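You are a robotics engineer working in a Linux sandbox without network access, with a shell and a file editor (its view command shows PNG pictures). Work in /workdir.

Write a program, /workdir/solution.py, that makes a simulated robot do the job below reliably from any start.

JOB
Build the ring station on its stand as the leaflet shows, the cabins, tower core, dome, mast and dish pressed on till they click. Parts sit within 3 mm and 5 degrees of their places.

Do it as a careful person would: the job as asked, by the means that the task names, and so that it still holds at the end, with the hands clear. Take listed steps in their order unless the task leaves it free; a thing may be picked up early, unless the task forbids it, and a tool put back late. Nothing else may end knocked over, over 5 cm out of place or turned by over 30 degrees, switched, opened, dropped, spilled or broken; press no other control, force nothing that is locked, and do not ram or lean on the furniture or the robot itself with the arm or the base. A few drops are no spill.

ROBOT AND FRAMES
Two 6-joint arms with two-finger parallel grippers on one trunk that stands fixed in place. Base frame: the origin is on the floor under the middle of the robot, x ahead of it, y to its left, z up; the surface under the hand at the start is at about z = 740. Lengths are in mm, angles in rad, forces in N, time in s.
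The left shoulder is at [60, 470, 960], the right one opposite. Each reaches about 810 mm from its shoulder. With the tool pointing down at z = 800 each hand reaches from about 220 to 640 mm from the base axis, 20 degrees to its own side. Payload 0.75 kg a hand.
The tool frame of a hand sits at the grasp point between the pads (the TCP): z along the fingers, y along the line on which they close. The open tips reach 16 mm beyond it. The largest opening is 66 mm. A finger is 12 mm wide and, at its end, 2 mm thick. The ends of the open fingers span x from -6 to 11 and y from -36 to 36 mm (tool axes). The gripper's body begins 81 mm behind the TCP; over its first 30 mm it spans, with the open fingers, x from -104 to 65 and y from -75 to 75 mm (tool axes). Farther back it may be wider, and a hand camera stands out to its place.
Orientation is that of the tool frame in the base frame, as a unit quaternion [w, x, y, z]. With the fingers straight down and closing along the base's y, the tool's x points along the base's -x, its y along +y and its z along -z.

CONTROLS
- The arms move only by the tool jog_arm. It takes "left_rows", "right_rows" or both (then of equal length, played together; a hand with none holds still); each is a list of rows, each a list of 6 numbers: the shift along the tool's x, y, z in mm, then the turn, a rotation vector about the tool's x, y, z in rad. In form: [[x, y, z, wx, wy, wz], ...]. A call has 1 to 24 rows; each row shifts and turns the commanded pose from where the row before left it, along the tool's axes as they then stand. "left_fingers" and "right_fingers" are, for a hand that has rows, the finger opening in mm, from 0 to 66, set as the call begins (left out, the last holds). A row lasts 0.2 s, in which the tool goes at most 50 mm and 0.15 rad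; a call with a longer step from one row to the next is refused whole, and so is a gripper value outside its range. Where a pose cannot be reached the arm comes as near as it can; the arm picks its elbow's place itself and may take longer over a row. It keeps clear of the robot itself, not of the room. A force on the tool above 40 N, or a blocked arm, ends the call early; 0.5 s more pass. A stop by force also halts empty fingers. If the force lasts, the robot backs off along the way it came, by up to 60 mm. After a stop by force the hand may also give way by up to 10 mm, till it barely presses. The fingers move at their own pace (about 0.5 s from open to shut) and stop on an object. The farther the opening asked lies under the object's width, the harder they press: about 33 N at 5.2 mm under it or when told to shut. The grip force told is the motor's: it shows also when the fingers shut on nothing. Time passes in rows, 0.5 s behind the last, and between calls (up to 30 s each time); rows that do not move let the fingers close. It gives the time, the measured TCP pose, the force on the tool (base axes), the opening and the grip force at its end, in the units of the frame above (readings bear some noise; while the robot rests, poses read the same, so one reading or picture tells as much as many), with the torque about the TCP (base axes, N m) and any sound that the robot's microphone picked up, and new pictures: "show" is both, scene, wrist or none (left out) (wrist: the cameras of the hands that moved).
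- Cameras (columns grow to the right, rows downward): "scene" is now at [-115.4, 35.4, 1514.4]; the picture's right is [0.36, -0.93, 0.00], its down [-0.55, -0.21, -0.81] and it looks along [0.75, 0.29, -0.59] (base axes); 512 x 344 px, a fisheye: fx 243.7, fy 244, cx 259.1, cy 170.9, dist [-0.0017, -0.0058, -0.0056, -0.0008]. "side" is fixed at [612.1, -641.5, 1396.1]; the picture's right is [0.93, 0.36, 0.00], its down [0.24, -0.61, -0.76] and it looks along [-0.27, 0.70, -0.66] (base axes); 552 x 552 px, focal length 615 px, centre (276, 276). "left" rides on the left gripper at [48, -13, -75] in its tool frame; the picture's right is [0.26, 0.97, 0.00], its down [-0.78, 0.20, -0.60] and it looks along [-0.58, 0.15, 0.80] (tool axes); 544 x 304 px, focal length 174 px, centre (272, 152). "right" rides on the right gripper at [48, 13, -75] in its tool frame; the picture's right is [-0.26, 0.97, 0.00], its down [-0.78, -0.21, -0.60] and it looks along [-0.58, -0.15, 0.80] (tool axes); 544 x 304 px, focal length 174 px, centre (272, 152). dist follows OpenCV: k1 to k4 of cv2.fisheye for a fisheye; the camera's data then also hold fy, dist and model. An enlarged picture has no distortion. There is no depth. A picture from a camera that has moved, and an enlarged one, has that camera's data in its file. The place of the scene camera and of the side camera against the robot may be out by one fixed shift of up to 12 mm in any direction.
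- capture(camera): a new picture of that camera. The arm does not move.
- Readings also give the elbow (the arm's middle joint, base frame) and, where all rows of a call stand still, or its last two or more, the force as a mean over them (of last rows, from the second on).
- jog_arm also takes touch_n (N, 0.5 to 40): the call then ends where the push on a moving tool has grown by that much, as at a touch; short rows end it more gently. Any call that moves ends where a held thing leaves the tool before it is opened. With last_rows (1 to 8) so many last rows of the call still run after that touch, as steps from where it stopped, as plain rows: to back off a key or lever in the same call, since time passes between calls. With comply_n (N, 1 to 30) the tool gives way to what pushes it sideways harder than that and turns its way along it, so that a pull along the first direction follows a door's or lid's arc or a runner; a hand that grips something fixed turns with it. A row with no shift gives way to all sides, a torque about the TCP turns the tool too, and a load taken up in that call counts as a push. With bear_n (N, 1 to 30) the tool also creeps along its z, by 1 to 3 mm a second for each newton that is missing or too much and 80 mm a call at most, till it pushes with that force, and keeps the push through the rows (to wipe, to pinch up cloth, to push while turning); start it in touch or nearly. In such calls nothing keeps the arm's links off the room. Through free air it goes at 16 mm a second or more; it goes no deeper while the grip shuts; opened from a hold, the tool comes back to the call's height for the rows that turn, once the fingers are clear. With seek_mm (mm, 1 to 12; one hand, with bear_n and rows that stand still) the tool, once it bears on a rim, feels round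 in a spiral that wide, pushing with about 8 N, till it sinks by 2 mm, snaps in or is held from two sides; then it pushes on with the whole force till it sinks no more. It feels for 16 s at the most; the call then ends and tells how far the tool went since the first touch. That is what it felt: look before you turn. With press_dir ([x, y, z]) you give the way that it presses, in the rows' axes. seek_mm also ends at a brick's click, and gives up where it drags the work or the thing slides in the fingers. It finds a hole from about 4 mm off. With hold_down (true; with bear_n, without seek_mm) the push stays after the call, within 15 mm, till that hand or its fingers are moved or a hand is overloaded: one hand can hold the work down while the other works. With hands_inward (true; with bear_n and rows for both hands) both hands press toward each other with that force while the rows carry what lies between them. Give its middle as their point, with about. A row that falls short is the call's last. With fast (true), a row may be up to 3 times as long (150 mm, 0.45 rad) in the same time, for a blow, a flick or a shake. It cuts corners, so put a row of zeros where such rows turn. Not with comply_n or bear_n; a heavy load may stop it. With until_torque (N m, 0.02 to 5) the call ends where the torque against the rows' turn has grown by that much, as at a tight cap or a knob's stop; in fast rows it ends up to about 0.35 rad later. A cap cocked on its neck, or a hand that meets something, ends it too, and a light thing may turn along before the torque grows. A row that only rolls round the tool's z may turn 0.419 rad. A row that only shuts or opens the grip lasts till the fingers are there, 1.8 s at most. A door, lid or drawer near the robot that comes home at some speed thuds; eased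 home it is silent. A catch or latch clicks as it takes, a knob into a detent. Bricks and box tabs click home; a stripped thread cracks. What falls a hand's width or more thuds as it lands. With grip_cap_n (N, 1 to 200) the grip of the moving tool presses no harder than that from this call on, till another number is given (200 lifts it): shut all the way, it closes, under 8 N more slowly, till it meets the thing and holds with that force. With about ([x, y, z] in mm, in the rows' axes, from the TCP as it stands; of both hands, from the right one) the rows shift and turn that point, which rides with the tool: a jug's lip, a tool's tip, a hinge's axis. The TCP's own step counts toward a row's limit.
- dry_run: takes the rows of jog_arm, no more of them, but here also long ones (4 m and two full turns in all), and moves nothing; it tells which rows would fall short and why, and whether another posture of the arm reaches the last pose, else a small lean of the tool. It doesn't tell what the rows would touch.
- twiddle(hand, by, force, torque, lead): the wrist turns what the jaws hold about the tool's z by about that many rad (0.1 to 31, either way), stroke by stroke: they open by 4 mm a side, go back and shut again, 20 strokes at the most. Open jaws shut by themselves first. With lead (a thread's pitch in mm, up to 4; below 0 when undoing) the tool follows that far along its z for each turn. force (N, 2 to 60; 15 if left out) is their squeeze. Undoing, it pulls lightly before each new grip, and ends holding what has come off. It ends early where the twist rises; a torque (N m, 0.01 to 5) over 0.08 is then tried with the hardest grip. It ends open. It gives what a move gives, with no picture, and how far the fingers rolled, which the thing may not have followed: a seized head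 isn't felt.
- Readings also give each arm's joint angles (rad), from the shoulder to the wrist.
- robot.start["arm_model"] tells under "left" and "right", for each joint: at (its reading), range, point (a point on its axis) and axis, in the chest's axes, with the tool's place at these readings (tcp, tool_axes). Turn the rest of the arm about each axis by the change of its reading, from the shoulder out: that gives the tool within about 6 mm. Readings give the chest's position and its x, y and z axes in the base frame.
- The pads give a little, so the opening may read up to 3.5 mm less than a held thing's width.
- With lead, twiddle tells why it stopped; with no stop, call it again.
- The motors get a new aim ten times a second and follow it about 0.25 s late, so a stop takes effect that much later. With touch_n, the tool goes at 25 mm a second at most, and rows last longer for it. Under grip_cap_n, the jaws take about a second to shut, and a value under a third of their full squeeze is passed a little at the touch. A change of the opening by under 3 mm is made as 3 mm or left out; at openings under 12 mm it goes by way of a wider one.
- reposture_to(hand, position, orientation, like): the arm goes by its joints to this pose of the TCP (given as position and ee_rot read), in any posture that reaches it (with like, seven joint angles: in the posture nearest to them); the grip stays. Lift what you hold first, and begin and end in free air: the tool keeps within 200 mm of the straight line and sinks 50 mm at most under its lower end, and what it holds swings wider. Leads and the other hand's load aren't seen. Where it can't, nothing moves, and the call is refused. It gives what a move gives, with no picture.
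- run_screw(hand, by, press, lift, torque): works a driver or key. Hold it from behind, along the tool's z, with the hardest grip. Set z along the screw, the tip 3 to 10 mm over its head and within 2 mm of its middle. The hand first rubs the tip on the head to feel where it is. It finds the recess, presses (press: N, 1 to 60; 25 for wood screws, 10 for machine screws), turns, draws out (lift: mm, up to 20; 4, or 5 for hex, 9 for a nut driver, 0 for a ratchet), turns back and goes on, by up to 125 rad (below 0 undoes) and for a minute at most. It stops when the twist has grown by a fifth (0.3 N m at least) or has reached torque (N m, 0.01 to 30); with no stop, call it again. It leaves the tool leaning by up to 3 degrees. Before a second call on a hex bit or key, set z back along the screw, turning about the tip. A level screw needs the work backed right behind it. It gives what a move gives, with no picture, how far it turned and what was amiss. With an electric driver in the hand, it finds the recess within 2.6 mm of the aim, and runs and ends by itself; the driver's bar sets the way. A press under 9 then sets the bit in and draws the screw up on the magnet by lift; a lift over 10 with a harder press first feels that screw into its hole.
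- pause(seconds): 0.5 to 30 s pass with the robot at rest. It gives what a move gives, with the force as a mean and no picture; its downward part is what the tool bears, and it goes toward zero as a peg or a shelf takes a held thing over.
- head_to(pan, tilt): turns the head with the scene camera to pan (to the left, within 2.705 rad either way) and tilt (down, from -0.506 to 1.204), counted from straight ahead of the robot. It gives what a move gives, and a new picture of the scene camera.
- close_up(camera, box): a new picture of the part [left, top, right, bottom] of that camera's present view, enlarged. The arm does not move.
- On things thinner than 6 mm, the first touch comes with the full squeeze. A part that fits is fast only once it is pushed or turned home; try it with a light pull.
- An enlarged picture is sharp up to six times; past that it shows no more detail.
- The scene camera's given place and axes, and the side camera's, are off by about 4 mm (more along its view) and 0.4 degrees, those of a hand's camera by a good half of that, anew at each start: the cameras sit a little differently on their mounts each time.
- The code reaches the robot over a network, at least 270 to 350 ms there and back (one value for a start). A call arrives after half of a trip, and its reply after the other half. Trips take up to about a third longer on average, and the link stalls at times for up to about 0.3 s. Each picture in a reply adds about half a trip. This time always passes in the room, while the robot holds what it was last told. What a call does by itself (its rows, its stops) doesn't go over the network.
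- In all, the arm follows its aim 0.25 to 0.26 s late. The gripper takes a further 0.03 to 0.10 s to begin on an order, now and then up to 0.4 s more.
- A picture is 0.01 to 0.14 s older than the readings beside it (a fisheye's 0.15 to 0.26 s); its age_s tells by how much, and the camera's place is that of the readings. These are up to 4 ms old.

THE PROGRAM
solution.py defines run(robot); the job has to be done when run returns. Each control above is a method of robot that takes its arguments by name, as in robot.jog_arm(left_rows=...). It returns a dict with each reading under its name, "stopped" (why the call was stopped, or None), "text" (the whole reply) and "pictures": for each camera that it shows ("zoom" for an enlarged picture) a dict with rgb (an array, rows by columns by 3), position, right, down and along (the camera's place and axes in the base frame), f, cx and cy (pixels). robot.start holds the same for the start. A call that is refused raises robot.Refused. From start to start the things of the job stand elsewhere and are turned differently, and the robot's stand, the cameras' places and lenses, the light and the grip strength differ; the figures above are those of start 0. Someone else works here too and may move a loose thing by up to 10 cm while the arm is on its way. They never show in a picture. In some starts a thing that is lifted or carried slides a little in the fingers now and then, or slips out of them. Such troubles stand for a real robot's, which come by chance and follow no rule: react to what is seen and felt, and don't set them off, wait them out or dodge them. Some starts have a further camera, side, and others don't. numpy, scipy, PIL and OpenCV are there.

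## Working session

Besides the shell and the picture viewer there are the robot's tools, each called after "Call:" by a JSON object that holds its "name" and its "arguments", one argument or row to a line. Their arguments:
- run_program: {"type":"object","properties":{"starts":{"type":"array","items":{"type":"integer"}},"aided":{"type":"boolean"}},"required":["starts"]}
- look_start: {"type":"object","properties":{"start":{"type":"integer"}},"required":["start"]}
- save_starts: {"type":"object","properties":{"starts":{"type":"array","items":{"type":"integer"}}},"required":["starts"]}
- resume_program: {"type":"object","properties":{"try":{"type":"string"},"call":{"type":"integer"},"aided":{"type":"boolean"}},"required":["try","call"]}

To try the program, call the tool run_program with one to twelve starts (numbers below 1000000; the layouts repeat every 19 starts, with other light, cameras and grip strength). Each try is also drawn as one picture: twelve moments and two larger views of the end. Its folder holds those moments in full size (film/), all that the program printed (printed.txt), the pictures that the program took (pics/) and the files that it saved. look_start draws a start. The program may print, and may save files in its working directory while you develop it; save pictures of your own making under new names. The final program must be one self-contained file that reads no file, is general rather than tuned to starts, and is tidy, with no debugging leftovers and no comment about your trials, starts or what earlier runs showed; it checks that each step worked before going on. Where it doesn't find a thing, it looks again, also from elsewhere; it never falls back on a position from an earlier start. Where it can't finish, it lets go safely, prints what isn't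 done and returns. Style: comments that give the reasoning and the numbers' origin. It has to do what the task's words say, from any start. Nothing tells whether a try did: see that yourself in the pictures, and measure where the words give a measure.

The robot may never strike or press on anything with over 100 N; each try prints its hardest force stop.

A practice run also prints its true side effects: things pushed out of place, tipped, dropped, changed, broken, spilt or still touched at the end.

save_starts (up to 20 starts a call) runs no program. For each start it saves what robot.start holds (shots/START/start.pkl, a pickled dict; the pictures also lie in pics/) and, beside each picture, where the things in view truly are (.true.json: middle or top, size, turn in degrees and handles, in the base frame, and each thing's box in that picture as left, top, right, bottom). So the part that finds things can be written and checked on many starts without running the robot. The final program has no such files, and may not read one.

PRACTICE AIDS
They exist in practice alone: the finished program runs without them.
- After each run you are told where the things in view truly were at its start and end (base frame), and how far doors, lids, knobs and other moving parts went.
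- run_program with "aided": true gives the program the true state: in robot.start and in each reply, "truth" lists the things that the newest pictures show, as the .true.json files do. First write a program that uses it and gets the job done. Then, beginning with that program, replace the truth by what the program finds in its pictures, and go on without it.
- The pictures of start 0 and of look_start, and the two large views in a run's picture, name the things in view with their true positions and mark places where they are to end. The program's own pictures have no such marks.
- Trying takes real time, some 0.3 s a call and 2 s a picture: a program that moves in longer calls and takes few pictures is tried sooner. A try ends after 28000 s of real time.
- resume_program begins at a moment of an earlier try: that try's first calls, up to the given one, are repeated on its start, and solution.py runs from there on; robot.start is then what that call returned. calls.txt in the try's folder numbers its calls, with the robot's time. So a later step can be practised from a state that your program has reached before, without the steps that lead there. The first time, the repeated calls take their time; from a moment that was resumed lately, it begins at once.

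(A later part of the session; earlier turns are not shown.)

```bash
cd /workdir/dev; cat geo.py; cat models.py
```

```text
import numpy as np, cv2
from scipy.spatial.transform import Rotation

inv = np.linalg.inv
norm = np.linalg.norm
rad = np.radians
EYE = np.eye(3)
UP = np.array([0., 0., 1.])


def turn(v):
    return cv2.Rodrigues(np.asarray(v, float))[0]


def turn_of(R):
    return Rotation.from_matrix(R[:3, :3]).as_rotvec()


def Rx(a):
    return turn([a, 0, 0])


def Ry(a):
    return turn([0, a, 0])


def Rz(a):
    return turn([0, 0, a])


def pose(R=EYE, p=(0, 0, 0)):
    T = np.eye(4)
    T[:3, :3], T[:3, 3] = R, p
    return T


def shift(x, y, z):
    return pose(EYE, (x, y, z))


def carry(T, P):
    return np.asarray(P, float) @ T[:3, :3].T + T[:3, 3]


def unit(v):
    return v / np.maximum(norm(v, axis=-1, keepdims=True), 1e-12)


class Shape:
    """A solid as its edges and its triangles.

    An edge is two points and the normals of the two faces that meet there. A sharp edge shows
    whenever one of these faces does, a smooth one only where it is part of the outline."""

    def __init__(self, ends=(), normals=(), sharp=(), tris=()):
        self.ends = np.array(ends, float).reshape(-1, 2, 3)
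        self.normals = np.array(normals, float).reshape(-1, 2, 3)
        self.sharp = np.array(sharp, bool)
        self.tris = np.array(tris, float).reshape(-1, 3, 3)

    def __add__(self, o):
        return Shape(np.r_[self.ends, o.ends], np.r_[self.normals, o.normals],
                     np.r_[self.sharp, o.sharp], np.r_[self.tris, o.tris])

    def at(self, T):
        return Shape(carry(T, self.ends), self.normals @ T[:3, :3].T, self.sharp, carry(T, self.tris))


def join(shapes):
    return sum(shapes, Shape())


def loft(rings, sharp_rings, caps=(None, None)):
    """The skin over closed polygons of equal count, anticlockwise and listed upward."""
    V = np.array(rings, float)
    W = np.roll(V, -1, 1)
    N = unit(np.cross(W[1:] - V[:-1], V[1:] - W[:-1]))
    n = V.shape[1]
    ends, normals, sharp = [], [], []
    around = [np.tile(-UP, (n, 1)), *N, np.tile(UP, (n, 1))]
    for i in range(len(V)):
        if norm(W[i] - V[i], axis=1).max() > 1e-6:
            ends += list(zip(V[i], W[i]))
            normals += list(zip(around[i], around[i + 1]))
            sharp += [i in sharp_rings] * n
    for i in range(len(N)):
        if np.abs(N[i][:, 2]).min() < .999:
            before = np.roll(N[i], 1, 0)
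            ends += list(zip(V[i], V[i + 1]))
            normals += list(zip(before, N[i]))
            sharp += list((before * N[i]).sum(1) < .8)
    tris = [np.stack([V[:-1], W[:-1], W[1:]], 2), np.stack([V[:-1], W[1:], V[1:]], 2)]
    tris = list(np.concatenate(tris).reshape(-1, 3, 3))
    for ring, cap, order in ((V[0], caps[0], [0, 2, 1]), (V[-1], caps[1], [0, 1, 2])):
        cap = [(0, k, k + 1) for k in range(1, n - 1)] if cap is None else cap
        tris += [ring[list(t)][order] for t in cap]
    return Shape(ends, normals, sharp, tris)


def circle(r, z, n=40):
    a = np.arange(n) * 2 * np.pi / n
    r = r * 2 / (1 + np.cos(np.pi / n))        # the polygon straddles the true circle
    return np.c_[r * np.cos(a), r * np.sin(a), np.full(n, z)]


def lathe(profile, n=40, smooth=()):
    """A turned part from its (radius, height) outline; the rings in smooth are no creases."""
    return loft([circle(r, z, n) for r, z in profile], set(range(len(profile))) - set(smooth))


def prism(outline, z0, z1, cap=None):
    return loft([[(x, y, z) for x, y in outline] for z in (z0, z1)], {0, 1}, (cap, cap))


def block(x0, x1, y0, y1, z0, z1):
    return prism([(x0, y0), (x1, y0), (x1, y1), (x0, y1)], z0, z1)


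def mark(outline, normal=UP):
    """A closed line on a face: a window, a printed cell, the mouth of a hole."""
    P = np.array(outline, float)
    return Shape(list(zip(P, np.roll(P, -1, 0))), [(normal, normal)] * len(P), [True] * len(P))


def wall_mark(u0, u1, z0, z1, y):
    return mark([(u0, y, z0), (u1, y, z0), (u1, y, z1), (u0, y, z1)], (0, np.sign(y), 0))


def without(shape, drop):
    """The shape less those edges whose middle points drop() picks: seams inside a flush joint."""
    keep = ~drop(shape.ends.mean(1))
    return Shape(shape.ends[keep], shape.normals[keep], shape.sharp[keep], shape.tris)


class Picture:
    """An undistorted picture and its lens."""

    def __init__(self, data):
        self.rgb = data['rgb']
        self.h, self.w = self.rgb.shape[:2]
        self.f, self.c = float(data['f']), np.array([data['cx'], data['cy']], float) - .5
        self.read = pose(np.c_[data['right'], data['down'], data['along']], data['position'])
        self.read[:3, :3] = Rotation.from_matrix(self.read[:3, :3]).as_matrix()
        self._slopes = {}

    def pixel(self, P):
        return P[..., :2] / np.maximum(P[..., 2:], 1.) * self.f + self.c

    def slopes(self, blur):
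        if blur not in self._slopes:
            I = cv2.GaussianBlur(self.rgb.astype(np.float32), (0, 0), blur)
            level = cv2.GaussianBlur(I, (0, 0), 6 * blur) + 40     # contrast counts alike in light and shade
            self._slopes[blur] = [cv2.Sobel(I, cv2.CV_32F, a, 1 - a, ksize=3, scale=1 / 8) / level for a in (1, 0)]
        return self._slopes[blur]


def hidden(P, tris, slack=.4):
    """Which of the points (camera frame) lie behind one of the triangles."""
    out = np.zeros(len(P), bool)
    N = np.cross(tris[:, 1] - tris[:, 0], tris[:, 2] - tris[:, 0])
    D = (N * tris[:, 0]).sum(1)
    keep = (D < -1e-9) & (tris[:, :, 2].min(1) > 1)
    tris, N, D = tris[keep], N[keep], D[keep]
    if not len(tris) or not len(P):
        return out
    uv = (P[:, :2] / P[:, 2:]).astype(np.float32)
    tv = (tris[:, :, :2] / tris[:, :, 2:]).astype(np.float32)
    lo, hi = tv.min(1), tv.max(1)
    i, j = np.nonzero((uv[:, :1] >= lo[:, 0]) & (uv[:, :1] <= hi[:, 0]) & (uv[:, 1:] >= lo[:, 1]) & (uv[:, 1:] <= hi[:, 1]))
    a = tv[j] - uv[i, None]
    b = np.roll(a, -1, 1)
    inside = (a[..., 0] * b[..., 1] - a[..., 1] * b[..., 0] <= 0).all(1)
    i, j = i[inside], j[inside]
    gap = ((N[j] * P[i]).sum(1) - D[j]) / norm(N[j], axis=1)
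    out[i[gap < -slack * .25]] = True
    return out


def contour(shape, T, pic, spacing=4., cover=None):
    """Points along the edges that the picture should show of the shape at T (camera frame).

    Gives the points and the edges' directions in the shape's frame, and for each point the
    side on which the outside lies (0 for edges inside the outline)."""
    E = carry(T, shape.ends)
    mid = E.mean(1)
    N = shape.normals @ T[:3, :3].T
    facing = (N * unit(mid)[:, None]).sum(2)
    front = facing < 0
    outline = front[:, 0] != front[:, 1]
    use = (outline | shape.sharp & front.any(1)) & (E[:, :, 2].min(1) > 5)
    idx = np.nonzero(use)[0]
    uv = pic.pixel(E[idx])
    run = np.r_[0, np.cumsum(np.minimum(norm(uv[:, 1] - uv[:, 0], axis=1), 4000))]
    s = np.arange(spacing / 2, run[-1], spacing)
    k = np.searchsorted(run, s, 'right') - 1
    t = (s - run[k]) / (run[k + 1] - run[k])
    e = idx[k]
    D = shape.ends[e, 1] - shape.ends[e, 0]
    P = shape.ends[e, 0] + t[:, None] * D
    C = carry(T, P)
    u = pic.pixel(C)
    ok = (u > 2).all(1) & (u < (pic.w - 3, pic.h - 3)).all(1)
    tris = carry(T, shape.tris)
    ok[ok] = ~hidden(C[ok], tris if cover is None else np.r_[tris, cover])
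    out = np.where(outline[e, None], shape.normals[e].sum(1), 0)
    contour.last = e[ok], t[ok]
    return P[ok], unit(D[ok]), out[ok]


def across(pic, T, P, D):
    """Pixels of the points, and the picture's unit normals to their edges."""
    C = carry(T, P)
    u = pic.pixel(C)
    d = unit(pic.pixel(C + .01 * D @ T[:3, :3].T) - u)
    return C, u, np.c_[-d[:, 1], d[:, 0]]


def edges_near(pic, u, n, reach, blur):
    """The strongest colour steps on the normals through u: their offsets and strengths."""
    step = max(.5, blur / 2)
    t = np.arange(-reach - step, reach + step * 1.5, step)
    along = np.c_[n[:, 1], -n[:, 0]]
    gx, gy = pic.slopes(blur)
    X = Y = 0
    for s in (-1.5 * blur, 0, 1.5 * blur):
        m = (u[:, None] + t[:, None] * n[:, None] + s * along[:, None]).astype(np.float32)
        X = X + cv2.remap(gx, m, None, cv2.INTER_CUBIC, borderMode=cv2.BORDER_CONSTANT) / 3
        Y = Y + cv2.remap(gy, m, None, cv2.INTER_CUBIC, borderMode=cv2.BORDER_CONSTANT) / 3
    nx, ny = n[:, 0, None, None], n[:, 1, None, None]
    g = norm(X * nx + Y * ny, axis=2)
    skew = norm(X * ny - Y * nx, axis=2)
    a, b, c = g[:, :-2], g[:, 1:-1], g[:, 2:]
    peak = (b > a) & (b >= c)
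    off = t[1:-1] + step * .5 * (a - c) / np.minimum(a - 2 * b + c, -1e-9) * peak
    strength = np.maximum(b - 2 * skew[:, 1:-1], 0) * blur * peak
    return off, strength / (strength + .02) * (strength > .006)


def match(pic, u, n, width, blur):
    """For each point the likeliest edge, if edges are expected within about width pixels."""
    off, s = edges_near(pic, u, n, 3 * width + 1, blur)
    like = s * s / (1 + (off / width) ** 2) ** 2
    k = like.argmax(1)
    r = np.arange(len(u))
    best = like[r, k]
    return off[r, k], best * best / (like.sum(1) + 1e-9), s[r, k]


def pull(pic, T, P, C, n):
    """How the offsets along n change with a shift and a turn of the shape in its own frame."""
    z = C[:, 2:]
    g = np.c_[n, -(n * C[:, :2]).sum(1, keepdims=True) / z] * pic.f / z @ T[:3, :3]
    return np.c_[g, np.cross(P, g)]


def nudge(T, d):
    return T @ pose(turn(d[3:]), d[:3])


def apart(A, B):
    """The shift and turn, in A's frame, that lead from A to B."""
    D = inv(A) @ B
    return np.r_[D[:3, 3], turn_of(D)]
from geo import *
def m_stand(p):
    zt=p['zt'];z0=zt-p['th'];a=p['aw'];hub=p['hub'];x0,x1,w=p['x0'],p['x1'],p['pw']
    xa=np.sqrt(hub**2-a*a)
    arm=prism([(xa,-a),(x0,-a),(x0,a),(xa,a)],z0,zt)
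    arm=without(arm,lambda m:(m[:,0]>x0-.01)|((m[:,0]<xa+.01)&(np.abs(m[:,1])<a-.01)))
    pad=prism([(x0,-w),(x1,-w),(x1,w),(x0,w),(x0,a),(x0,-a)],zt-p['pth'],zt)
    pad=without(pad,lambda m:(m[:,0]<x0+.01)&(np.abs(m[:,1])<a-.01))
    peg=lathe([(p['pr'],zt),(p['pr'],p['pz']),(p['pr']-p['pc'],p['ptop'])],20)
    arm=arm+pad+join(peg.at(shift(p['px'],s*p['py'],0)) for s in(1,-1))
    s0,s1,sw,sz=p['s0'],p['s1'],p['sw'],p['sz']
    slot=block(s0,s1,-sw,sw,zt,sz)+mark([(p['m0'],-p['mw'],sz),(p['m1'],-p['mw'],sz),(p['m1'],p['mw'],sz),(p['m0'],p['mw'],sz)])
    H=without(lathe([(hub,z0),(hub,zt)],64),lambda m:np.abs(m[:,:2]).min(1)<a)
    return (join(arm.at(pose(Rz(k*np.pi/2))) for k in range(4))+slot+slot.at(pose(Rz(np.pi)))+H
        +lathe([(p['cr'],zt),(p['cr'],p['ctop']-p['cc']),(p['cr']-p['cc'],p['ctop'])],28)
        +lathe([(p['dr'],0),(p['dr'],p['dh'])],72))
def m_segment(p):
    ri,ro,A,h=p['ri'],p['ro'],p['A']/80,p['h'];n=20
    a=np.linspace(-A,A,n+1)
    out=[(ro*np.cos(t),ro*np.sin(t)) for t in a]+[(ri*np.cos(t),ri*np.sin(t)) for t in a[::-1]]
    cap=[t for k in range(n) for t in((k,k+1,2*n-k),(k,2*n-k,2*n+1-k))]
    S=prism(out,0,h,cap)
    for s in(1,-1): S=S+mark(circle(p['hr'],h,20)+[p['hx'],s*p['hy'],0])+mark(circle(p['hr'],0,20)+[p['hx'],s*p['hy'],0],-UP)
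    for k in(-1.5,-.5,.5,1.5):
        S=S+mark([(p['w0'],-p['ww'],h),(p['w1'],-p['ww'],h),(p['w1'],p['ww'],h),(p['w0'],p['ww'],h)]).at(pose(Rz(k*p['wp']/80)))
    return S.at(shift(-80,0,0))
def m_cabin(p):
    S=block(-p['l'],p['l'],-p['w'],p['w'],0,p['h'])
    for k in(-1,0,1):
        for s in(1,-1): S=S+wall_mark(k*p['wp']-p['ww'],k*p['wp']+p['ww'],p['w0'],p['w1'],s*(p['w']+.1))
    stud=lathe([(p['sr'],p['h']),(p['sr'],p['top'])],16)
    return S+join(stud.at(shift(i*p['sx'],j*p['sy'],0)) for i in(-1.5,-.5,.5,1.5) for j in(-.5,.5))
def m_core(p):
    r,g,c=p['r'],p['g'],p['c']
    pr=[(r,0)]
    for z in(p['g1'],p['g2']): pr+=[(r,z-p['gw']),(g,z-p['gw']+c),(g,z+p['gw']-c),(r,z+p['gw'])]
    pr+=[(r,p['h']),(p['pr'],p['h']),(p['pr'],p['top']-p['pc']),(p['pr']-p['pc'],p['top'])]
    return lathe(pr)+mark(circle(p['hr'],0),-UP)
def m_deck(p):
    r,h=p['r'],p['h']
    return lathe([(r,0),(r,p['z1']),(p['r2'],h)],56,smooth=[2])+mark(circle(p['hr'],h))+mark(circle(p['hr'],0),-UP)
def m_dome(p):
    a=np.linspace(0,p['amax']/10,9)
    pr=[(p['r'],0)]+[(p['r']*np.cos(t),p['z1']+p['b']*np.sin(t)) for t in a]
    return lathe(pr,40,smooth=range(1,10))+mark(circle(p['hr'],p['h'],20))+mark(circle(p['br'],0),-UP)
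def m_mast(p):
    c=p['c']
    return lathe([(p['br']-c,0),(p['br'],c),(p['br'],p['z1']),(p['fr'],p['z1']),(p['fr'],p['z2']),(p['r'],p['z3']),(p['r'],p['z4']),(p['r2'],p['z5']),(p['tr'],p['z5']),(p['tr'],p['top']-c),(p['tr']-c,p['top'])],28,smooth=[6])
def m_dish(p):
    return lathe([(p['hr'],0),(p['hr'],p['z1']),(p['r'],p['z2']),(p['r'],p['top']),(p['ri'],p['top']),(2,p['zb']),(p['pr'],p['zb']),(p['pr'],p['pt'])],40,smooth=[5,6])
def m_panel(p):
    w,t=p['w'],p['t']
    S=block(-w,w,-t,t,p['z0'],p['top'])+block(-p['tw'],p['tw'],-p['tt'],p['tt'],0,p['z0'])
    for s in(1,-1):
        for i in(-.5,.5):
            for j in(-1.5,-.5,.5,1.5):
                x=i*p['cx'];z=p['cz']+j*p['cp'];S=S+wall_mark(x-p['cw'],x+p['cw'],z-p['ch'],z+p['ch'],s*(t+.1))
    return S
PAR=dict(
 stand=dict(zt=48,th=7.55,pth=7.5,aw=8,hub=22,x0=68.15,x1=90.3,pw=22.75,pr=2.45,ptop=67,pz=65.8,pc=1.2,px=80,py=12,s0=34.1,s1=61.85,sw=5.85,sz=60,m0=37.3,m1=58.7,mw=2.6,cr=4.93,ctop=62,cc=1.2,dr=60,dh=9),
 segment=dict(ri=72.2,ro=89.1,A=60.6,h=9.5,hr=2.7,hx=65.2,hy=48.08,w0=77.4,w1=84.2,ww=5.4,wp=16.7),
 cabin=dict(l=20.75,w=9.85,h=17.55,wp=12,ww=3,w0=8.3,w1=13.2,sr=2.4,top=19.2,sx=8,sy=8),
 core=dict(r=14,g=13,c=1,g1=10.5,g2=33.5,gw=2.5,h=44,pr=4.93,top=63,pc=1.2,hr=6.2),
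 deck=dict(r=25,h=10,z1=8,r2=21,hr=6.2),
 dome=dict(r=17,z1=10,b=14,amax=13.8,h=23.5,hr=3.2,br=6.2),
 mast=dict(br=2.4,c=.9,z1=9,fr=7,z2=11,r=4.8,z3=13,z4=31,r2=3.8,z5=35,tr=2.4,top=42),
 dish=dict(hr=7,z1=7,r=18,z2=14,top=18,ri=16.7,zb=11,pr=1.3,pt=17),
 panel=dict(w=16,t=2,z0=20,top=76,tw=10.7,tt=1.5,cx=14.35,cz=48.15,cp=13.66,cw=6.6,ch=6.1))
MK=dict(stand=m_stand,segment=m_segment,cabin=m_cabin,core=m_core,deck=m_deck,dome=m_dome,mast=m_mast,dish=m_dish,panel=m_panel)
NAME={'station stand':'stand','ring segment':'segment','cabin':'cabin','tower core':'core','deck ring':'deck','dome':'dome','mast':'mast','radar dish':'dish','solar panel':'panel'}
def truth_poses(t):
    """candidate poses from a truth entry"""
    k=NAME[t['name']];y=rad(t['yaw']);c=np.array(t['centre'])
    if k=='segment': return [pose(Rz(y+np.pi/2),c)@shift(8,0,-5)]
    if k=='cabin': return [pose(Rz(y+np.pi/2),c)@shift(0,0,-9)]
    h=t['size'][2]
    if t['tilt']>30: return [pose(Rz(y+j*np.pi/12)@Ry(rad(t['tilt'])),c)@shift(0,0,-h/2) for j in (range(24) if k=='mast' else (0,6,12,18))]
    return [pose(Rz(y),c)@shift(0,0,-h/2)]
def rect(x0,x1,y0,y1,z): return [(x0,y0,z),(x1,y0,z),(x1,y1,z),(x0,y1,z)]
def m_fingers(p,op=66):
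    out=Shape()
    for s in(1,-1):
        def R(x0,x1,y0,y1,z):
            a,b=sorted((s*(y0+op/2),s*(y1+op/2)));return rect(x0,x1,a,b,z)
        K=R(p['kx0'],p['kx1'],p['ky0'],p['ky1'],p['kz'])
        tip=loft([K,R(p['tx0'],p['tx1'],p['ty0'],p['ty1'],p['tz'])],());tip.sharp[:]=False;tip=without(tip,lambda m:m[:,2]<p['kz']+1)
        base=loft([R(-19,19,8,28,-81),R(-19,25,8,29,-58),R(-17,22.5,8,29,-48),K],())
        out=out+tip+Shape(tris=base.tris)
    return out
MK['fingers']=m_fingers
PAR['fingers']=dict(tx0=-1.1,tx1=8.4,ty0=0.,ty1=2.4,tz=15.6,kx0=-19.5,kx1=19.3,ky0=4.9,ky1=24.2,kz=-37)
```

```bash
cd /workdir/dev; cat fit0.py; cat base1.py; cat calib_fit.py; cat calib_obs.py
```

```text
from geo import *
def sweep(pic,shape,T,reach,cover=None,scale=None):
    """best image shift"""
    P,D,O=contour(shape,T,pic,5,cover)
    if len(P)<10: return 0,T
    C,u,n=across(pic,T,P,D)
    k=4
    if not hasattr(pic,'maps'):
        gx,gy=pic.slopes(1.5);M=[]
        for b in range(8):
            a=b*np.pi/8;g=norm(gx*np.cos(a)+gy*np.sin(a),axis=2)-1.5*norm(-gx*np.sin(a)+gy*np.cos(a),axis=2)
            g=np.maximum(g,0)*1.5;g=g/(g+.03)
            g=cv2.dilate(g.astype(np.float32),np.ones((7,7)))
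            M.append(cv2.resize(g,(pic.w//k,pic.h//k),interpolation=cv2.INTER_AREA))
        pic.maps=M
    r=int(reach/k);M=[np.pad(m,r+1) for m in pic.maps]
    b=np.round(np.arctan2(n[:,1],n[:,0])/(np.pi/8)).astype(int)%8
    ij=(u//k).astype(int)+1
    S=np.zeros((2*r+1,2*r+1),np.float32)
    for (x,y),bb in zip(ij,b): S+=M[bb][y:y+2*r+1,x:x+2*r+1]
    y,x=np.unravel_index(S.argmax(),S.shape)
    c=C.mean(0);d=np.array([x-r,y-r,0])*k/pic.f*c[2]
    R=turn(np.cross(unit(c),unit(c+d)))
    return S.max()/(len(P)+20),pose(R)@T
def refine(pics,shape,T,sig=(10,10,10,.1,.1,.1),widths=(6,4,3,2,1.5,1,1,.7),cover=None):
    T0=T;W=np.diag(1/np.array(sig,float)**2)
    for w in widths:
        M=[]
        for pic in pics:
            P,D,O=contour(shape,T,pic,3,cover)
            if len(P)<3: continue
            C,u,n=across(pic,T,P,D);off,wt,s=match(pic,u,n,w,1. if w<2.5 else 1.5)
            M.append((pic,P,u+off[:,None]*n,n,wt,s))
        if not M: return T,0,M
        for it in range(3):
            H=W*3;g=W@apart(T,T0)*3;q=[]
            for pic,P,tg,n,wt,s in M:
                C=carry(T,P);r=((tg-pic.pixel(C))*n).sum(1);J=pull(pic,T,P,C,n)
                k=wt/w**2/(1+(r/w)**2)
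                H=H+J.T@(J*k[:,None]);g=g+J.T@(k*r);q.append((np.abs(r)<1.2)&(s>.25))
            T=nudge(T,np.linalg.solve(H,g))
    return T,np.concatenate(q).mean(),M
def draw(pic,shape,T,cover=None,img=None,col=(0,255,0),up=1):
    I=cv2.resize(pic.rgb[...,::-1],None,fx=up,fy=up,interpolation=cv2.INTER_CUBIC).copy() if img is None else img
    P,D,O=contour(shape,T,pic,3,cover)
    for x,y in (pic.pixel(carry(T,P))+.5)*up: I[int(y),int(x)]=col
    return I
import numpy as np, pickle, time, os
from scipy.spatial.transform import Rotation as Rot
np.set_printoptions(precision=2,suppress=True,linewidth=200)
def rv(v): return Rot.from_rotvec(v).as_matrix()
def vr(R): return Rot.from_matrix(R).as_rotvec()
def pose(R=np.eye(3),p=(0,0,0)):
    T=np.eye(4);T[:3,:3]=R;T[:3,3]=p;return T
inv=np.linalg.inv
DOWN=np.diag([-1.,1,-1])
USE=[0,1,3,4,5,6]
def Rz(a): c,s=np.cos(a),np.sin(a); return np.array([[c,-s,0],[s,c,0],[0,0,1.]])
def Ry(a): c,s=np.cos(a),np.sin(a); return np.array([[c,0,s],[0,1.,0],[-s,0,c]])
def tool(p,yaw=0,lean=0):
    return pose(Rz(np.radians(yaw))@DOWN@Ry(-np.radians(lean)),p)
L1=np.hypot(300,60);OFF=np.arctan2(60,300);L2=300.;L3=199.7
LO=np.array([-3.054,-1.815,0.2,-3.054,-1.83,-3.054]);HI=np.array([3.054,1.22,3.1,3.054,2.199,3.054])
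def fk(h,q):
    sg=1 if h=='right' else -1
    A=Rz(sg*q[0]);F=A@Ry(q[1]+q[2]);R=F@Rz(sg*q[3])@Ry(q[4])@Rz(sg*q[5])
    return pose(R,np.array([60,-470*sg,960.])+L1*(A@Ry(q[1]+OFF))[:,2]+L2*F[:,2]+L3*R[:,2])
def ik(h,T):
    sg=1 if h=='right' else -1
    w=T[:3,3]-L3*T[:3,2]-np.array([60,-470*sg,960.]);d=np.linalg.norm(w)
    if d>L1+L2-1: return None
    psi=np.arctan2(w[1],w[0]);e=np.arccos((d*d-L1*L1-L2*L2)/(2*L1*L2))
    a=np.arccos(w[2]/d)-np.arctan2(L2*np.sin(e),L1+L2*np.cos(e))
    M=(Rz(psi)@Ry(a+e)).T@T[:3,:3]
    return np.array([sg*psi,a-OFF,e+OFF,sg*np.arctan2(M[1,2],M[0,2]),np.arccos(np.clip(M[2,2],-1,1)),sg*np.arctan2(M[2,1],-M[2,0])])
def jac(h,q):
    T=fk(h,q);J=np.zeros((6,6))
    for i in range(6):
        d=np.zeros(6);d[i]=1e-5;U=fk(h,q+d);J[:,i]=np.r_[U[:3,3]-T[:3,3],vr(U[:3,:3]@T[:3,:3].T)]/1e-5
    return J
def read(r,h):
    q=r[h+'_ee_rot']; return pose(Rot.from_quat([*q[1:],q[0]]).as_matrix(),r[h+'_position'])
def joints(r,h):
    q=np.array(r[h+'_joint angles'])[USE];J=jac(h,q)[:3]
    e=np.array(r[h+'_position'])-fk(h,q)[:3,3]
    return q+J.T@np.linalg.solve(J@J.T+np.eye(3)*1e4,e)
class Bot:
    def __init__(s,robot):
        s.r=robot; s.last=robot.start; s.log=[]
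        s.cmd={h:read(s.last,h) for h in('left','right')}
    def read(s,h): return read(s.last,h)
    def call(s,name,tag='',**k):
        r=getattr(s.r,name)(**k)
        if 'left_position' in r: s.last=r
        s.log.append(dict(name=name,tag=tag,args=k,cmd={h:s.cmd[h].copy() for h in s.cmd},r={a:b for a,b in r.items() if a!='pictures'},state={a:b for a,b in s.last.items() if a not in('pictures','text','arm_model')},pics=r.get('pictures',{})))
        return r
    def path(s,h,Ts,fingers=None,still=0,tag='',**k):
        rows=[];P=s.cmd[h]
        for Q in Ts:
            d=inv(P)@Q;P=Q;rows.append([*map(float,d[:3,3]),*map(float,vr(d[:3,:3]))])
        rows+=[[0.]*6]*still
        s.cmd[h]=P.copy()
        while rows:
            a={h+'_rows':rows[:24]}; rows=rows[24:]
            if fingers is not None: a[h+'_fingers']=fingers
            r=s.call('jog_arm',tag=tag,show='none',**a,**k)
            if r['stopped']: print('STOP',r['stopped'])
        return r
    def go(s,h,T,step=35,**k):
        A=s.cmd[h];D=inv(A)@T;w=vr(D[:3,:3])
        n=int(max(1,np.ceil(np.linalg.norm(D[:3,3])/step),np.ceil(np.linalg.norm(w)/.13)))
        return s.path(h,[A@pose(rv(w*i/n),D[:3,3]*i/n) for i in range(1,n+1)],**k)
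    def save(s): pickle.dump(s.log,open('log.pkl','wb'))
def project(c,p):
    d=np.array(p)-c['position'];z=d@c['along']
    return np.array([c['cx']+c['f']*(d@c['right'])/z,c['cy']+c['f']*(d@c['down'])/z]),z
def wristcam(h,T):
    sg=1 if h=='right' else -1
    C=np.array([[-.26*sg,.97,0],[-.78,-.205*sg,-.6],[-.58,-.15*sg,.8]]).T
    U,_,V=np.linalg.svd(C);M=T@pose(U@V,[48,13*sg,-75])
    return dict(position=M[:3,3],right=M[:3,0],down=M[:3,1],along=M[:3,2],f=174.2,cx=272,cy=152)
import sys,pickle
from geo import *
import base1
from scipy.optimize import least_squares
np.set_printoptions(precision=2,suppress=True,linewidth=200)
obs=pickle.load(open('/tmp/cobs.pkl','rb'))
def feats(h,q):
    a=q[1]+base1.OFF;b=q[1]+q[2];T=base1.fk(h,q);J=base1.jac(h,q)
    # gravity load of the hand (centre 90 mm from the wrist), forearm and upper arm
    c=T[:3,3]-110*T[:3,2];Jc=J[:3]+np.cross(J[3:].T,c-T[:3,3]).T
    tau=-Jc[2]*.9
    tau[1]+=(306*np.sin(a)+150*np.sin(b))*1.+150*np.sin(a)*.8;tau[2]+=150*np.sin(b)*1.
    return tau*9.81/1000
for st in(0,3,8):
  for h in('right','left'):
    O=[o for o in obs if o['st']==st and o['h']==h and o['q']>.55]
    if st==8: O=[o for o in O if o['W'][0,3]>420]
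    Q=[base1.joints(o['state'],h) for o in O];F=[feats(h,q) for q in Q]
    for mode in range(4):
        def res(x):
            r=[]
            for o,q,f in zip(O,Q,F):
                H=base1.fk(h,q+x[:6]+(x[6:12]*f if mode>0 else 0)*np.array([0,.1,.1,1,1,0]))
                if mode>1: H=nudge(H,x[12:18]*[100,100,100,1,1,1])
                Wd=pose(Rz(x[18]),o['W'][:3,3]+x[19:22]*[100,100,100*(mode>2)])@pose(o['W'][:3,:3])
                r.append(apart(H,Wd@inv(o['T'])@inv(o['X']))*[1,1,1,150,150,150])
            return np.r_[np.ravel(r),x[:18]*3,x[18:]*60]
        s=least_squares(res,np.zeros(22),loss='soft_l1');r=s.fun[:6*len(O)].reshape(-1,6)
        print(st,h,len(O),mode,'rms',np.sqrt((r**2).mean(0))*[1,1,1,57/150,57/150,57/150],*(['off',np.degrees(s.x[:6]),'sag',np.degrees(s.x[7:11]),'X',s.x[12:15]*100,s.x[19:]*100] if mode in(0,3) else []))
import sys,pickle,json; sys.path.insert(0,'/workdir')
from dims import *
import base1
np.set_printoptions(precision=2,suppress=True,linewidth=200)
def nominal(h):
    sg=1 if h=='right' else -1
    R=np.array([[-.257*sg,-.776,-.576],[.966,-.206*sg,-.153*sg],[0,-.596,.803]]);return pose(Rotation.from_matrix(R).as_matrix(),[47.65,12.7*sg,-74.8])
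if __name__=='__main__':
  S=MK['stand'](PAR['stand']);out=[];HE={}
  for st in(0,3,8):
    L=pickle.load(open(f'/workdir/runs/006_start{st}/log.pkl','rb'))
    for e in L:
        if e['tag']=='fingers':
            h=e['args']['camera'];p=Picture(e['pics']['zoom']);op=e['state'][h+'_opening'];F=m_fingers(PAR['fingers'],op)
            T=inv(nominal(h));T=refine([p],F,T,sig=(3,3,3,.0005,.0005,.0005),widths=(16,12,10,8,6,5,4,4,3,3,2,2,1.5,1,1,1))
            print(st,h,op,'%.2f'%T[1],(inv(T[0])@inv(nominal(h)))[:3,3]);HE.setdefault((st,h),inv(T[0]))
    for e in L:
        if e['tag']!='stand': continue
        h=e['args']['camera'];p=Picture(e['pics']['zoom'])
        t=[t for t in e['r']['truth'] if t['name']=='station stand'][0]
        W=pose(Rz(rad(t['yaw'])),[*t['centre'][:2],740]);cov=carry(inv(HE[st,h]),m_fingers(PAR['fingers']).tris)
        s,T=sweep(p,S,inv(p.read)@W,80,cov)
        T,q,M=refine([p],S,T,cover=cov,widths=(6,5,4,3,3,2,2,1.5,1,1,.7,.7))
        p._slopes={};del p.maps
        out.append(dict(st=st,h=h,T=T,q=q,W=W,state=e['state'],cmd=e['cmd'][h],pic=p,cover=cov,X=HE[st,h]))
    print([round(o['q'],2) for o in out if o['st']==st and o['q']<.6],set(tuple(o['W'][:2,3]) for o in out if o['st']==st))
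  pickle.dump(out,open('/tmp/cobs.pkl','wb'))
```

```bash
cd /workdir; cat mont.py showtruth.py; ls runs/007_start0 runs/007_start0/pics; python3 showtruth.py 0
```

```text
import sys, cv2, numpy as np
def mont(files,out,cols=2,size=None):
    ims=[cv2.imread(f) if isinstance(f,str) else f for f in files]
    if size: ims=[cv2.resize(i,None,fx=size/max(i.shape[:2]),fy=size/max(i.shape[:2]),interpolation=cv2.INTER_AREA) for i in ims]
    h=max(i.shape[0] for i in ims); w=max(i.shape[1] for i in ims)
    rows=(len(ims)+cols-1)//cols
    M=np.zeros((rows*h,cols*w,3),np.uint8)
    for k,i in enumerate(ims):
        M[(k//cols)*h:(k//cols)*h+i.shape[0],(k%cols)*w:(k%cols)*w+i.shape[1]]=i
    cv2.imwrite(out,M)
if __name__=="__main__":
    mont(sys.argv[4:],sys.argv[1],int(sys.argv[2]),int(sys.argv[3]) or None)
import json,glob,sys
def truth(s):
    T={}
    for f in sorted(glob.glob(f'shots/{s}/pics/*.true.json')):
        for t in json.load(open(f))['things']:
            T[(t['name'],tuple(t['centre']))]=t
    return [T[k] for k in sorted(T)]
if __name__=="__main__":
  for s in sys.argv[1:]:
    print('start',s, len(glob.glob(f'shots/{s}/pics/*side.png')))
    last=None; line=''
    for t in truth(s):
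        if t['name']!=last: line+=('\n' if t['name'] in('ring segment','cabin','deck ring','solar panel','station stand') else '')+'  '+t['name'][:9]+':'
        last=t['name']
        line+=' (%d %d %d y%d t%d)'%(*t['centre'],t['yaw'],t['tilt'])
    print(line[1:])
runs/007_start0:
calls.txt
film
film.png
log.pkl
n.txt
pics
printed.txt
solution.py

runs/007_start0/pics:
000_left.json
000_left.png
000_right.json
000_right.png
000_scene.json
000_scene.png
000_side.json
000_side.png
004_scene.json
004_scene.png
005_zoom.json
005_zoom.png
006_zoom.json
006_zoom.png
007_zoom.json
007_zoom.png
008_zoom.json
008_zoom.png
009_zoom.json
009_zoom.png
010_zoom.json
010_zoom.png
start 0 1
  cabin: (354 162 754 y-90 t0) (418 162 754 y-90 t0) (482 162 754 y-90 t0) (546 162 754 y-90 t0)
  deck ring: (474 -258 750 y-21 t0)  dome: (402 -197 756 y81 t0)  mast: (417 -249 751 y-97 t96)  radar dis: (344 -210 754 y-17 t0)
  ring segm: (376 276 750 y-90 t0) (434 276 750 y-90 t0) (492 276 750 y-90 t0) (625 283 745 y60 t0)
  solar pan: (537 -187 785 y-88 t2) (540 -277 785 y-88 t2)
  station s: (431 -8 773 y87 t0)  tower cor: (487 -167 759 y-118 t90)
```

View /workdir/start0/pics/000_side.png

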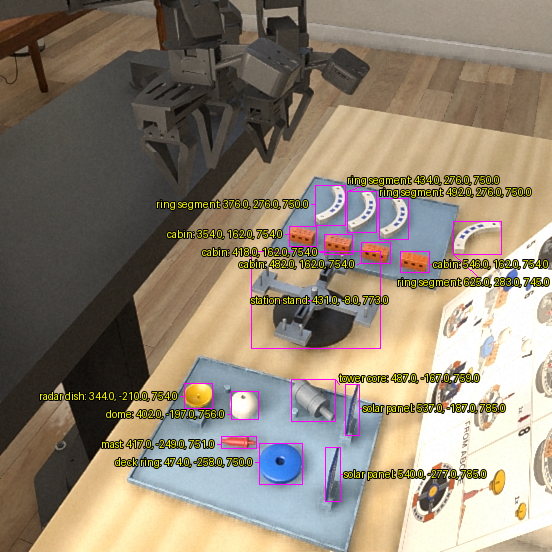

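```bash
cd /workdir; python3 mont.py /tmp/m.png 3 512 runs/007_start0/pics/00{8,9}_zoom.png runs/007_start0/pics/010_zoom.png runs/007_start0/pics/00{5,6,7}_zoom.png; python3 mont.py /tmp/m2.png 3 512 runs/007_start{0,1,2,3,4,5,6,7,8}/pics/004_scene.png; cat runs/007_start0/pics/005_zoom.json
```

```text
{"position": [-123.5, -4.1, 1489.5], "right": [-0.0494, -0.9988, 0.0], "down": [-0.7838, 0.0388, -0.6198], "along": [0.6191, -0.0306, -0.7847], "f": 997.3, "cx": 628.5, "cy": 127.8, "age_s": 0.195}
```

View /tmp/m.png

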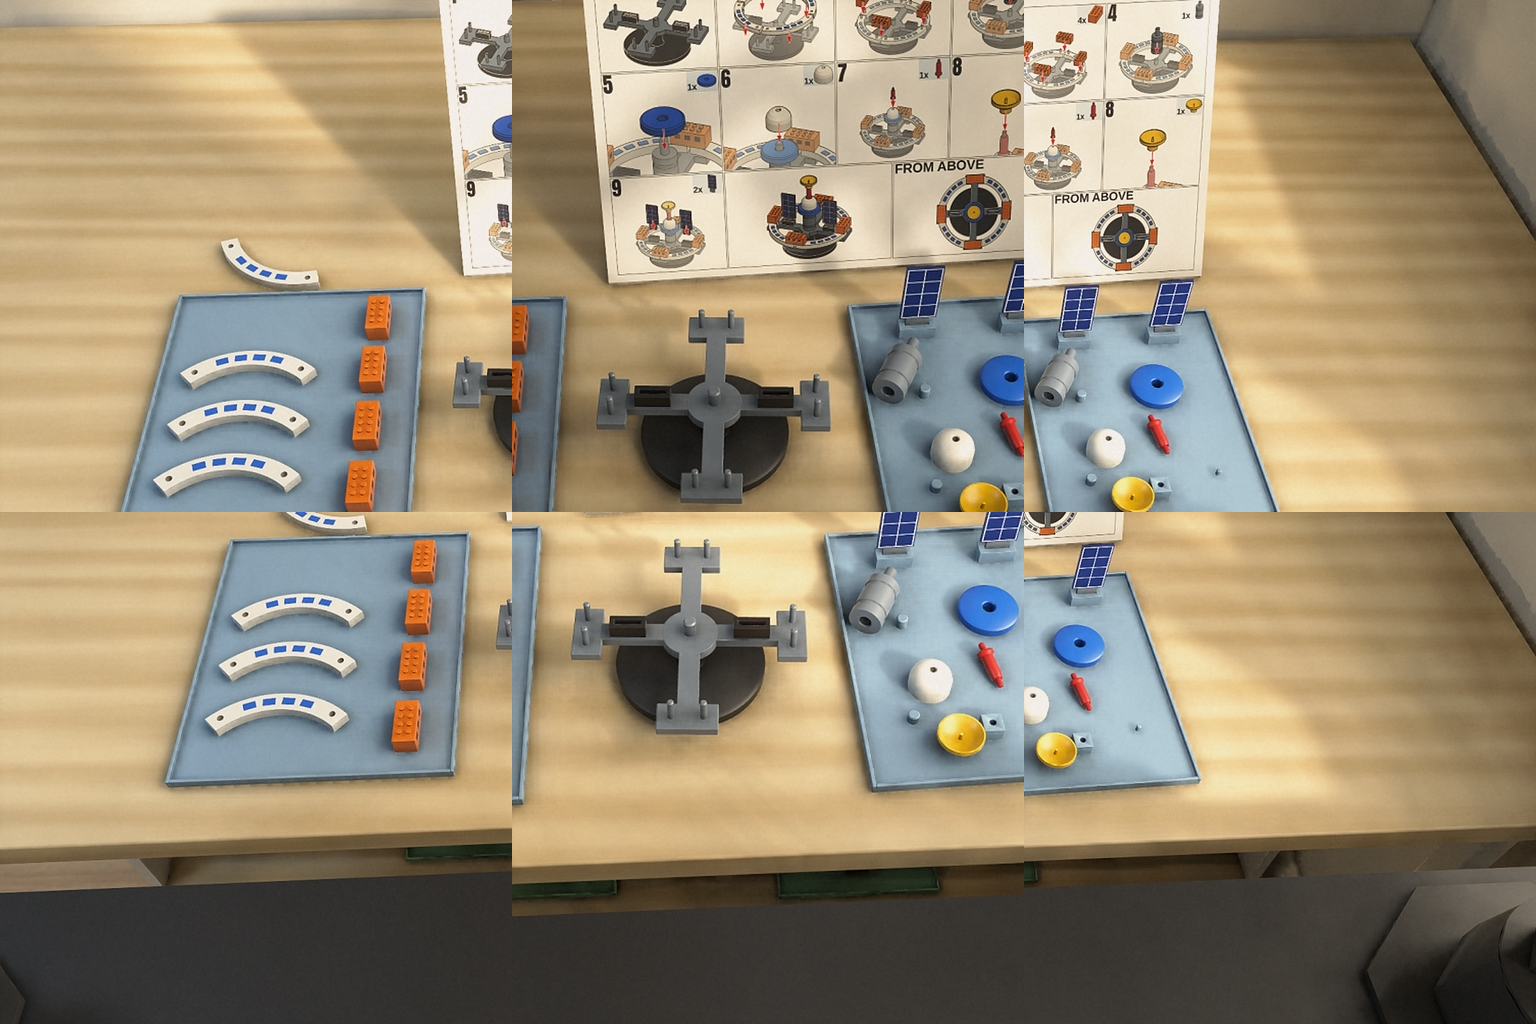

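View /tmp/m2.png

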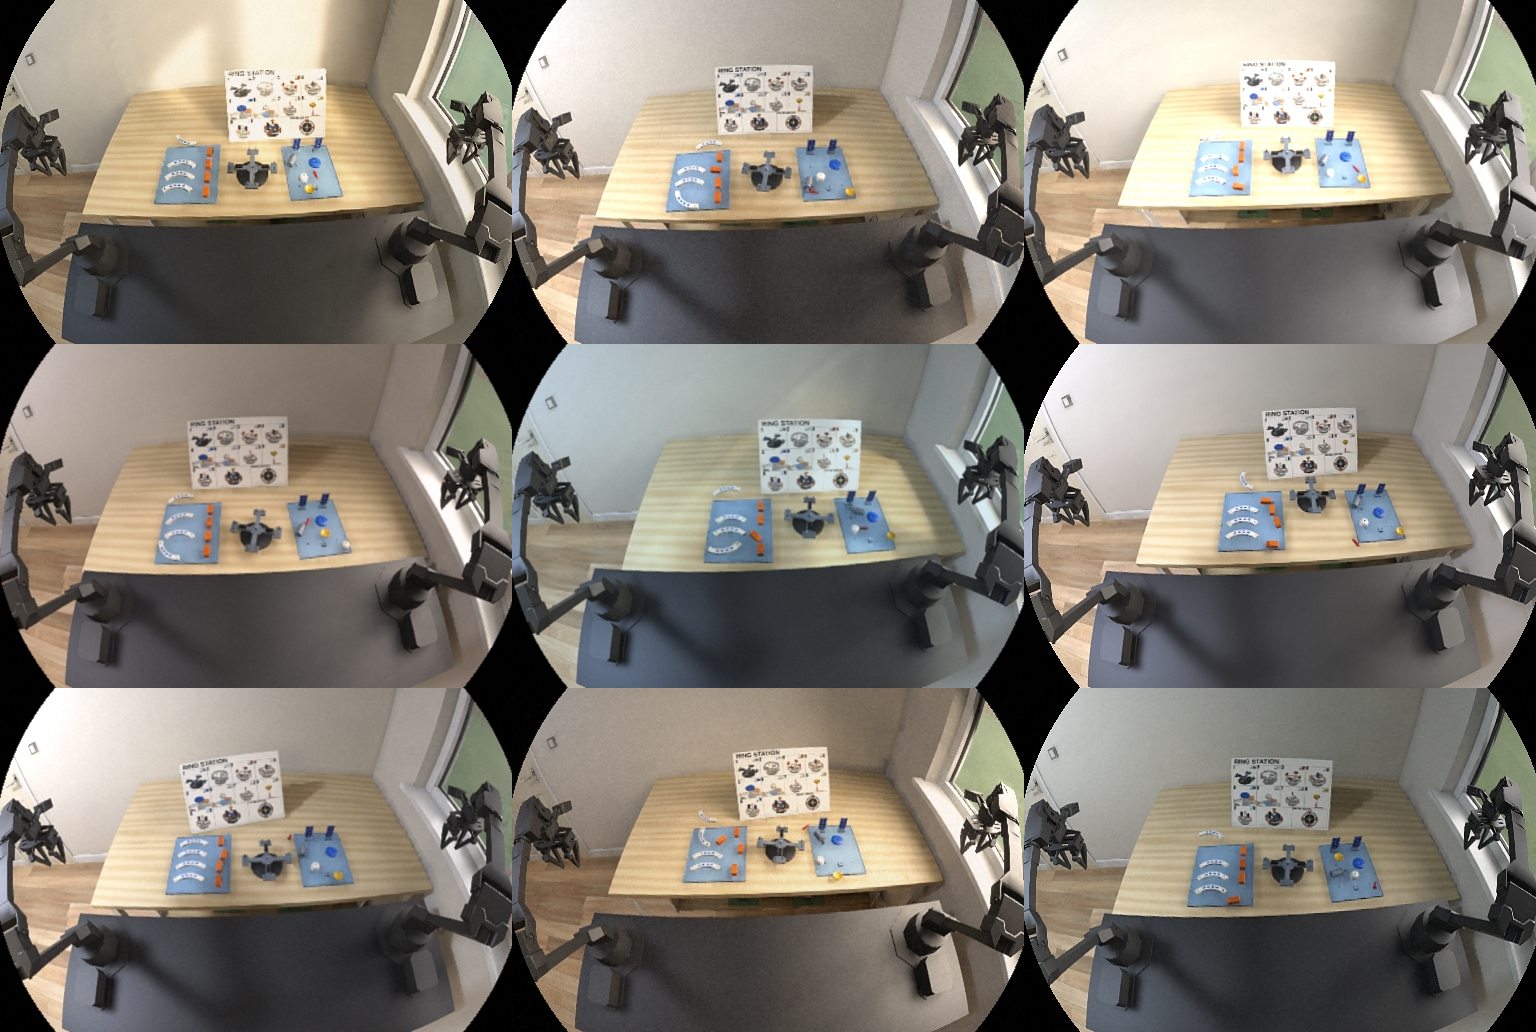

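```bash
cd /workdir; python3 mont.py /tmp/m.png 3 512 runs/007_start2/pics/00{8,9}_zoom.png runs/007_start2/pics/010_zoom.png runs/007_start7/pics/00{8,9}_zoom.png runs/007_start7/pics/010_zoom.png runs/007_start4/pics/00{5,6,7}_zoom.png
```

```text
(no output)
```

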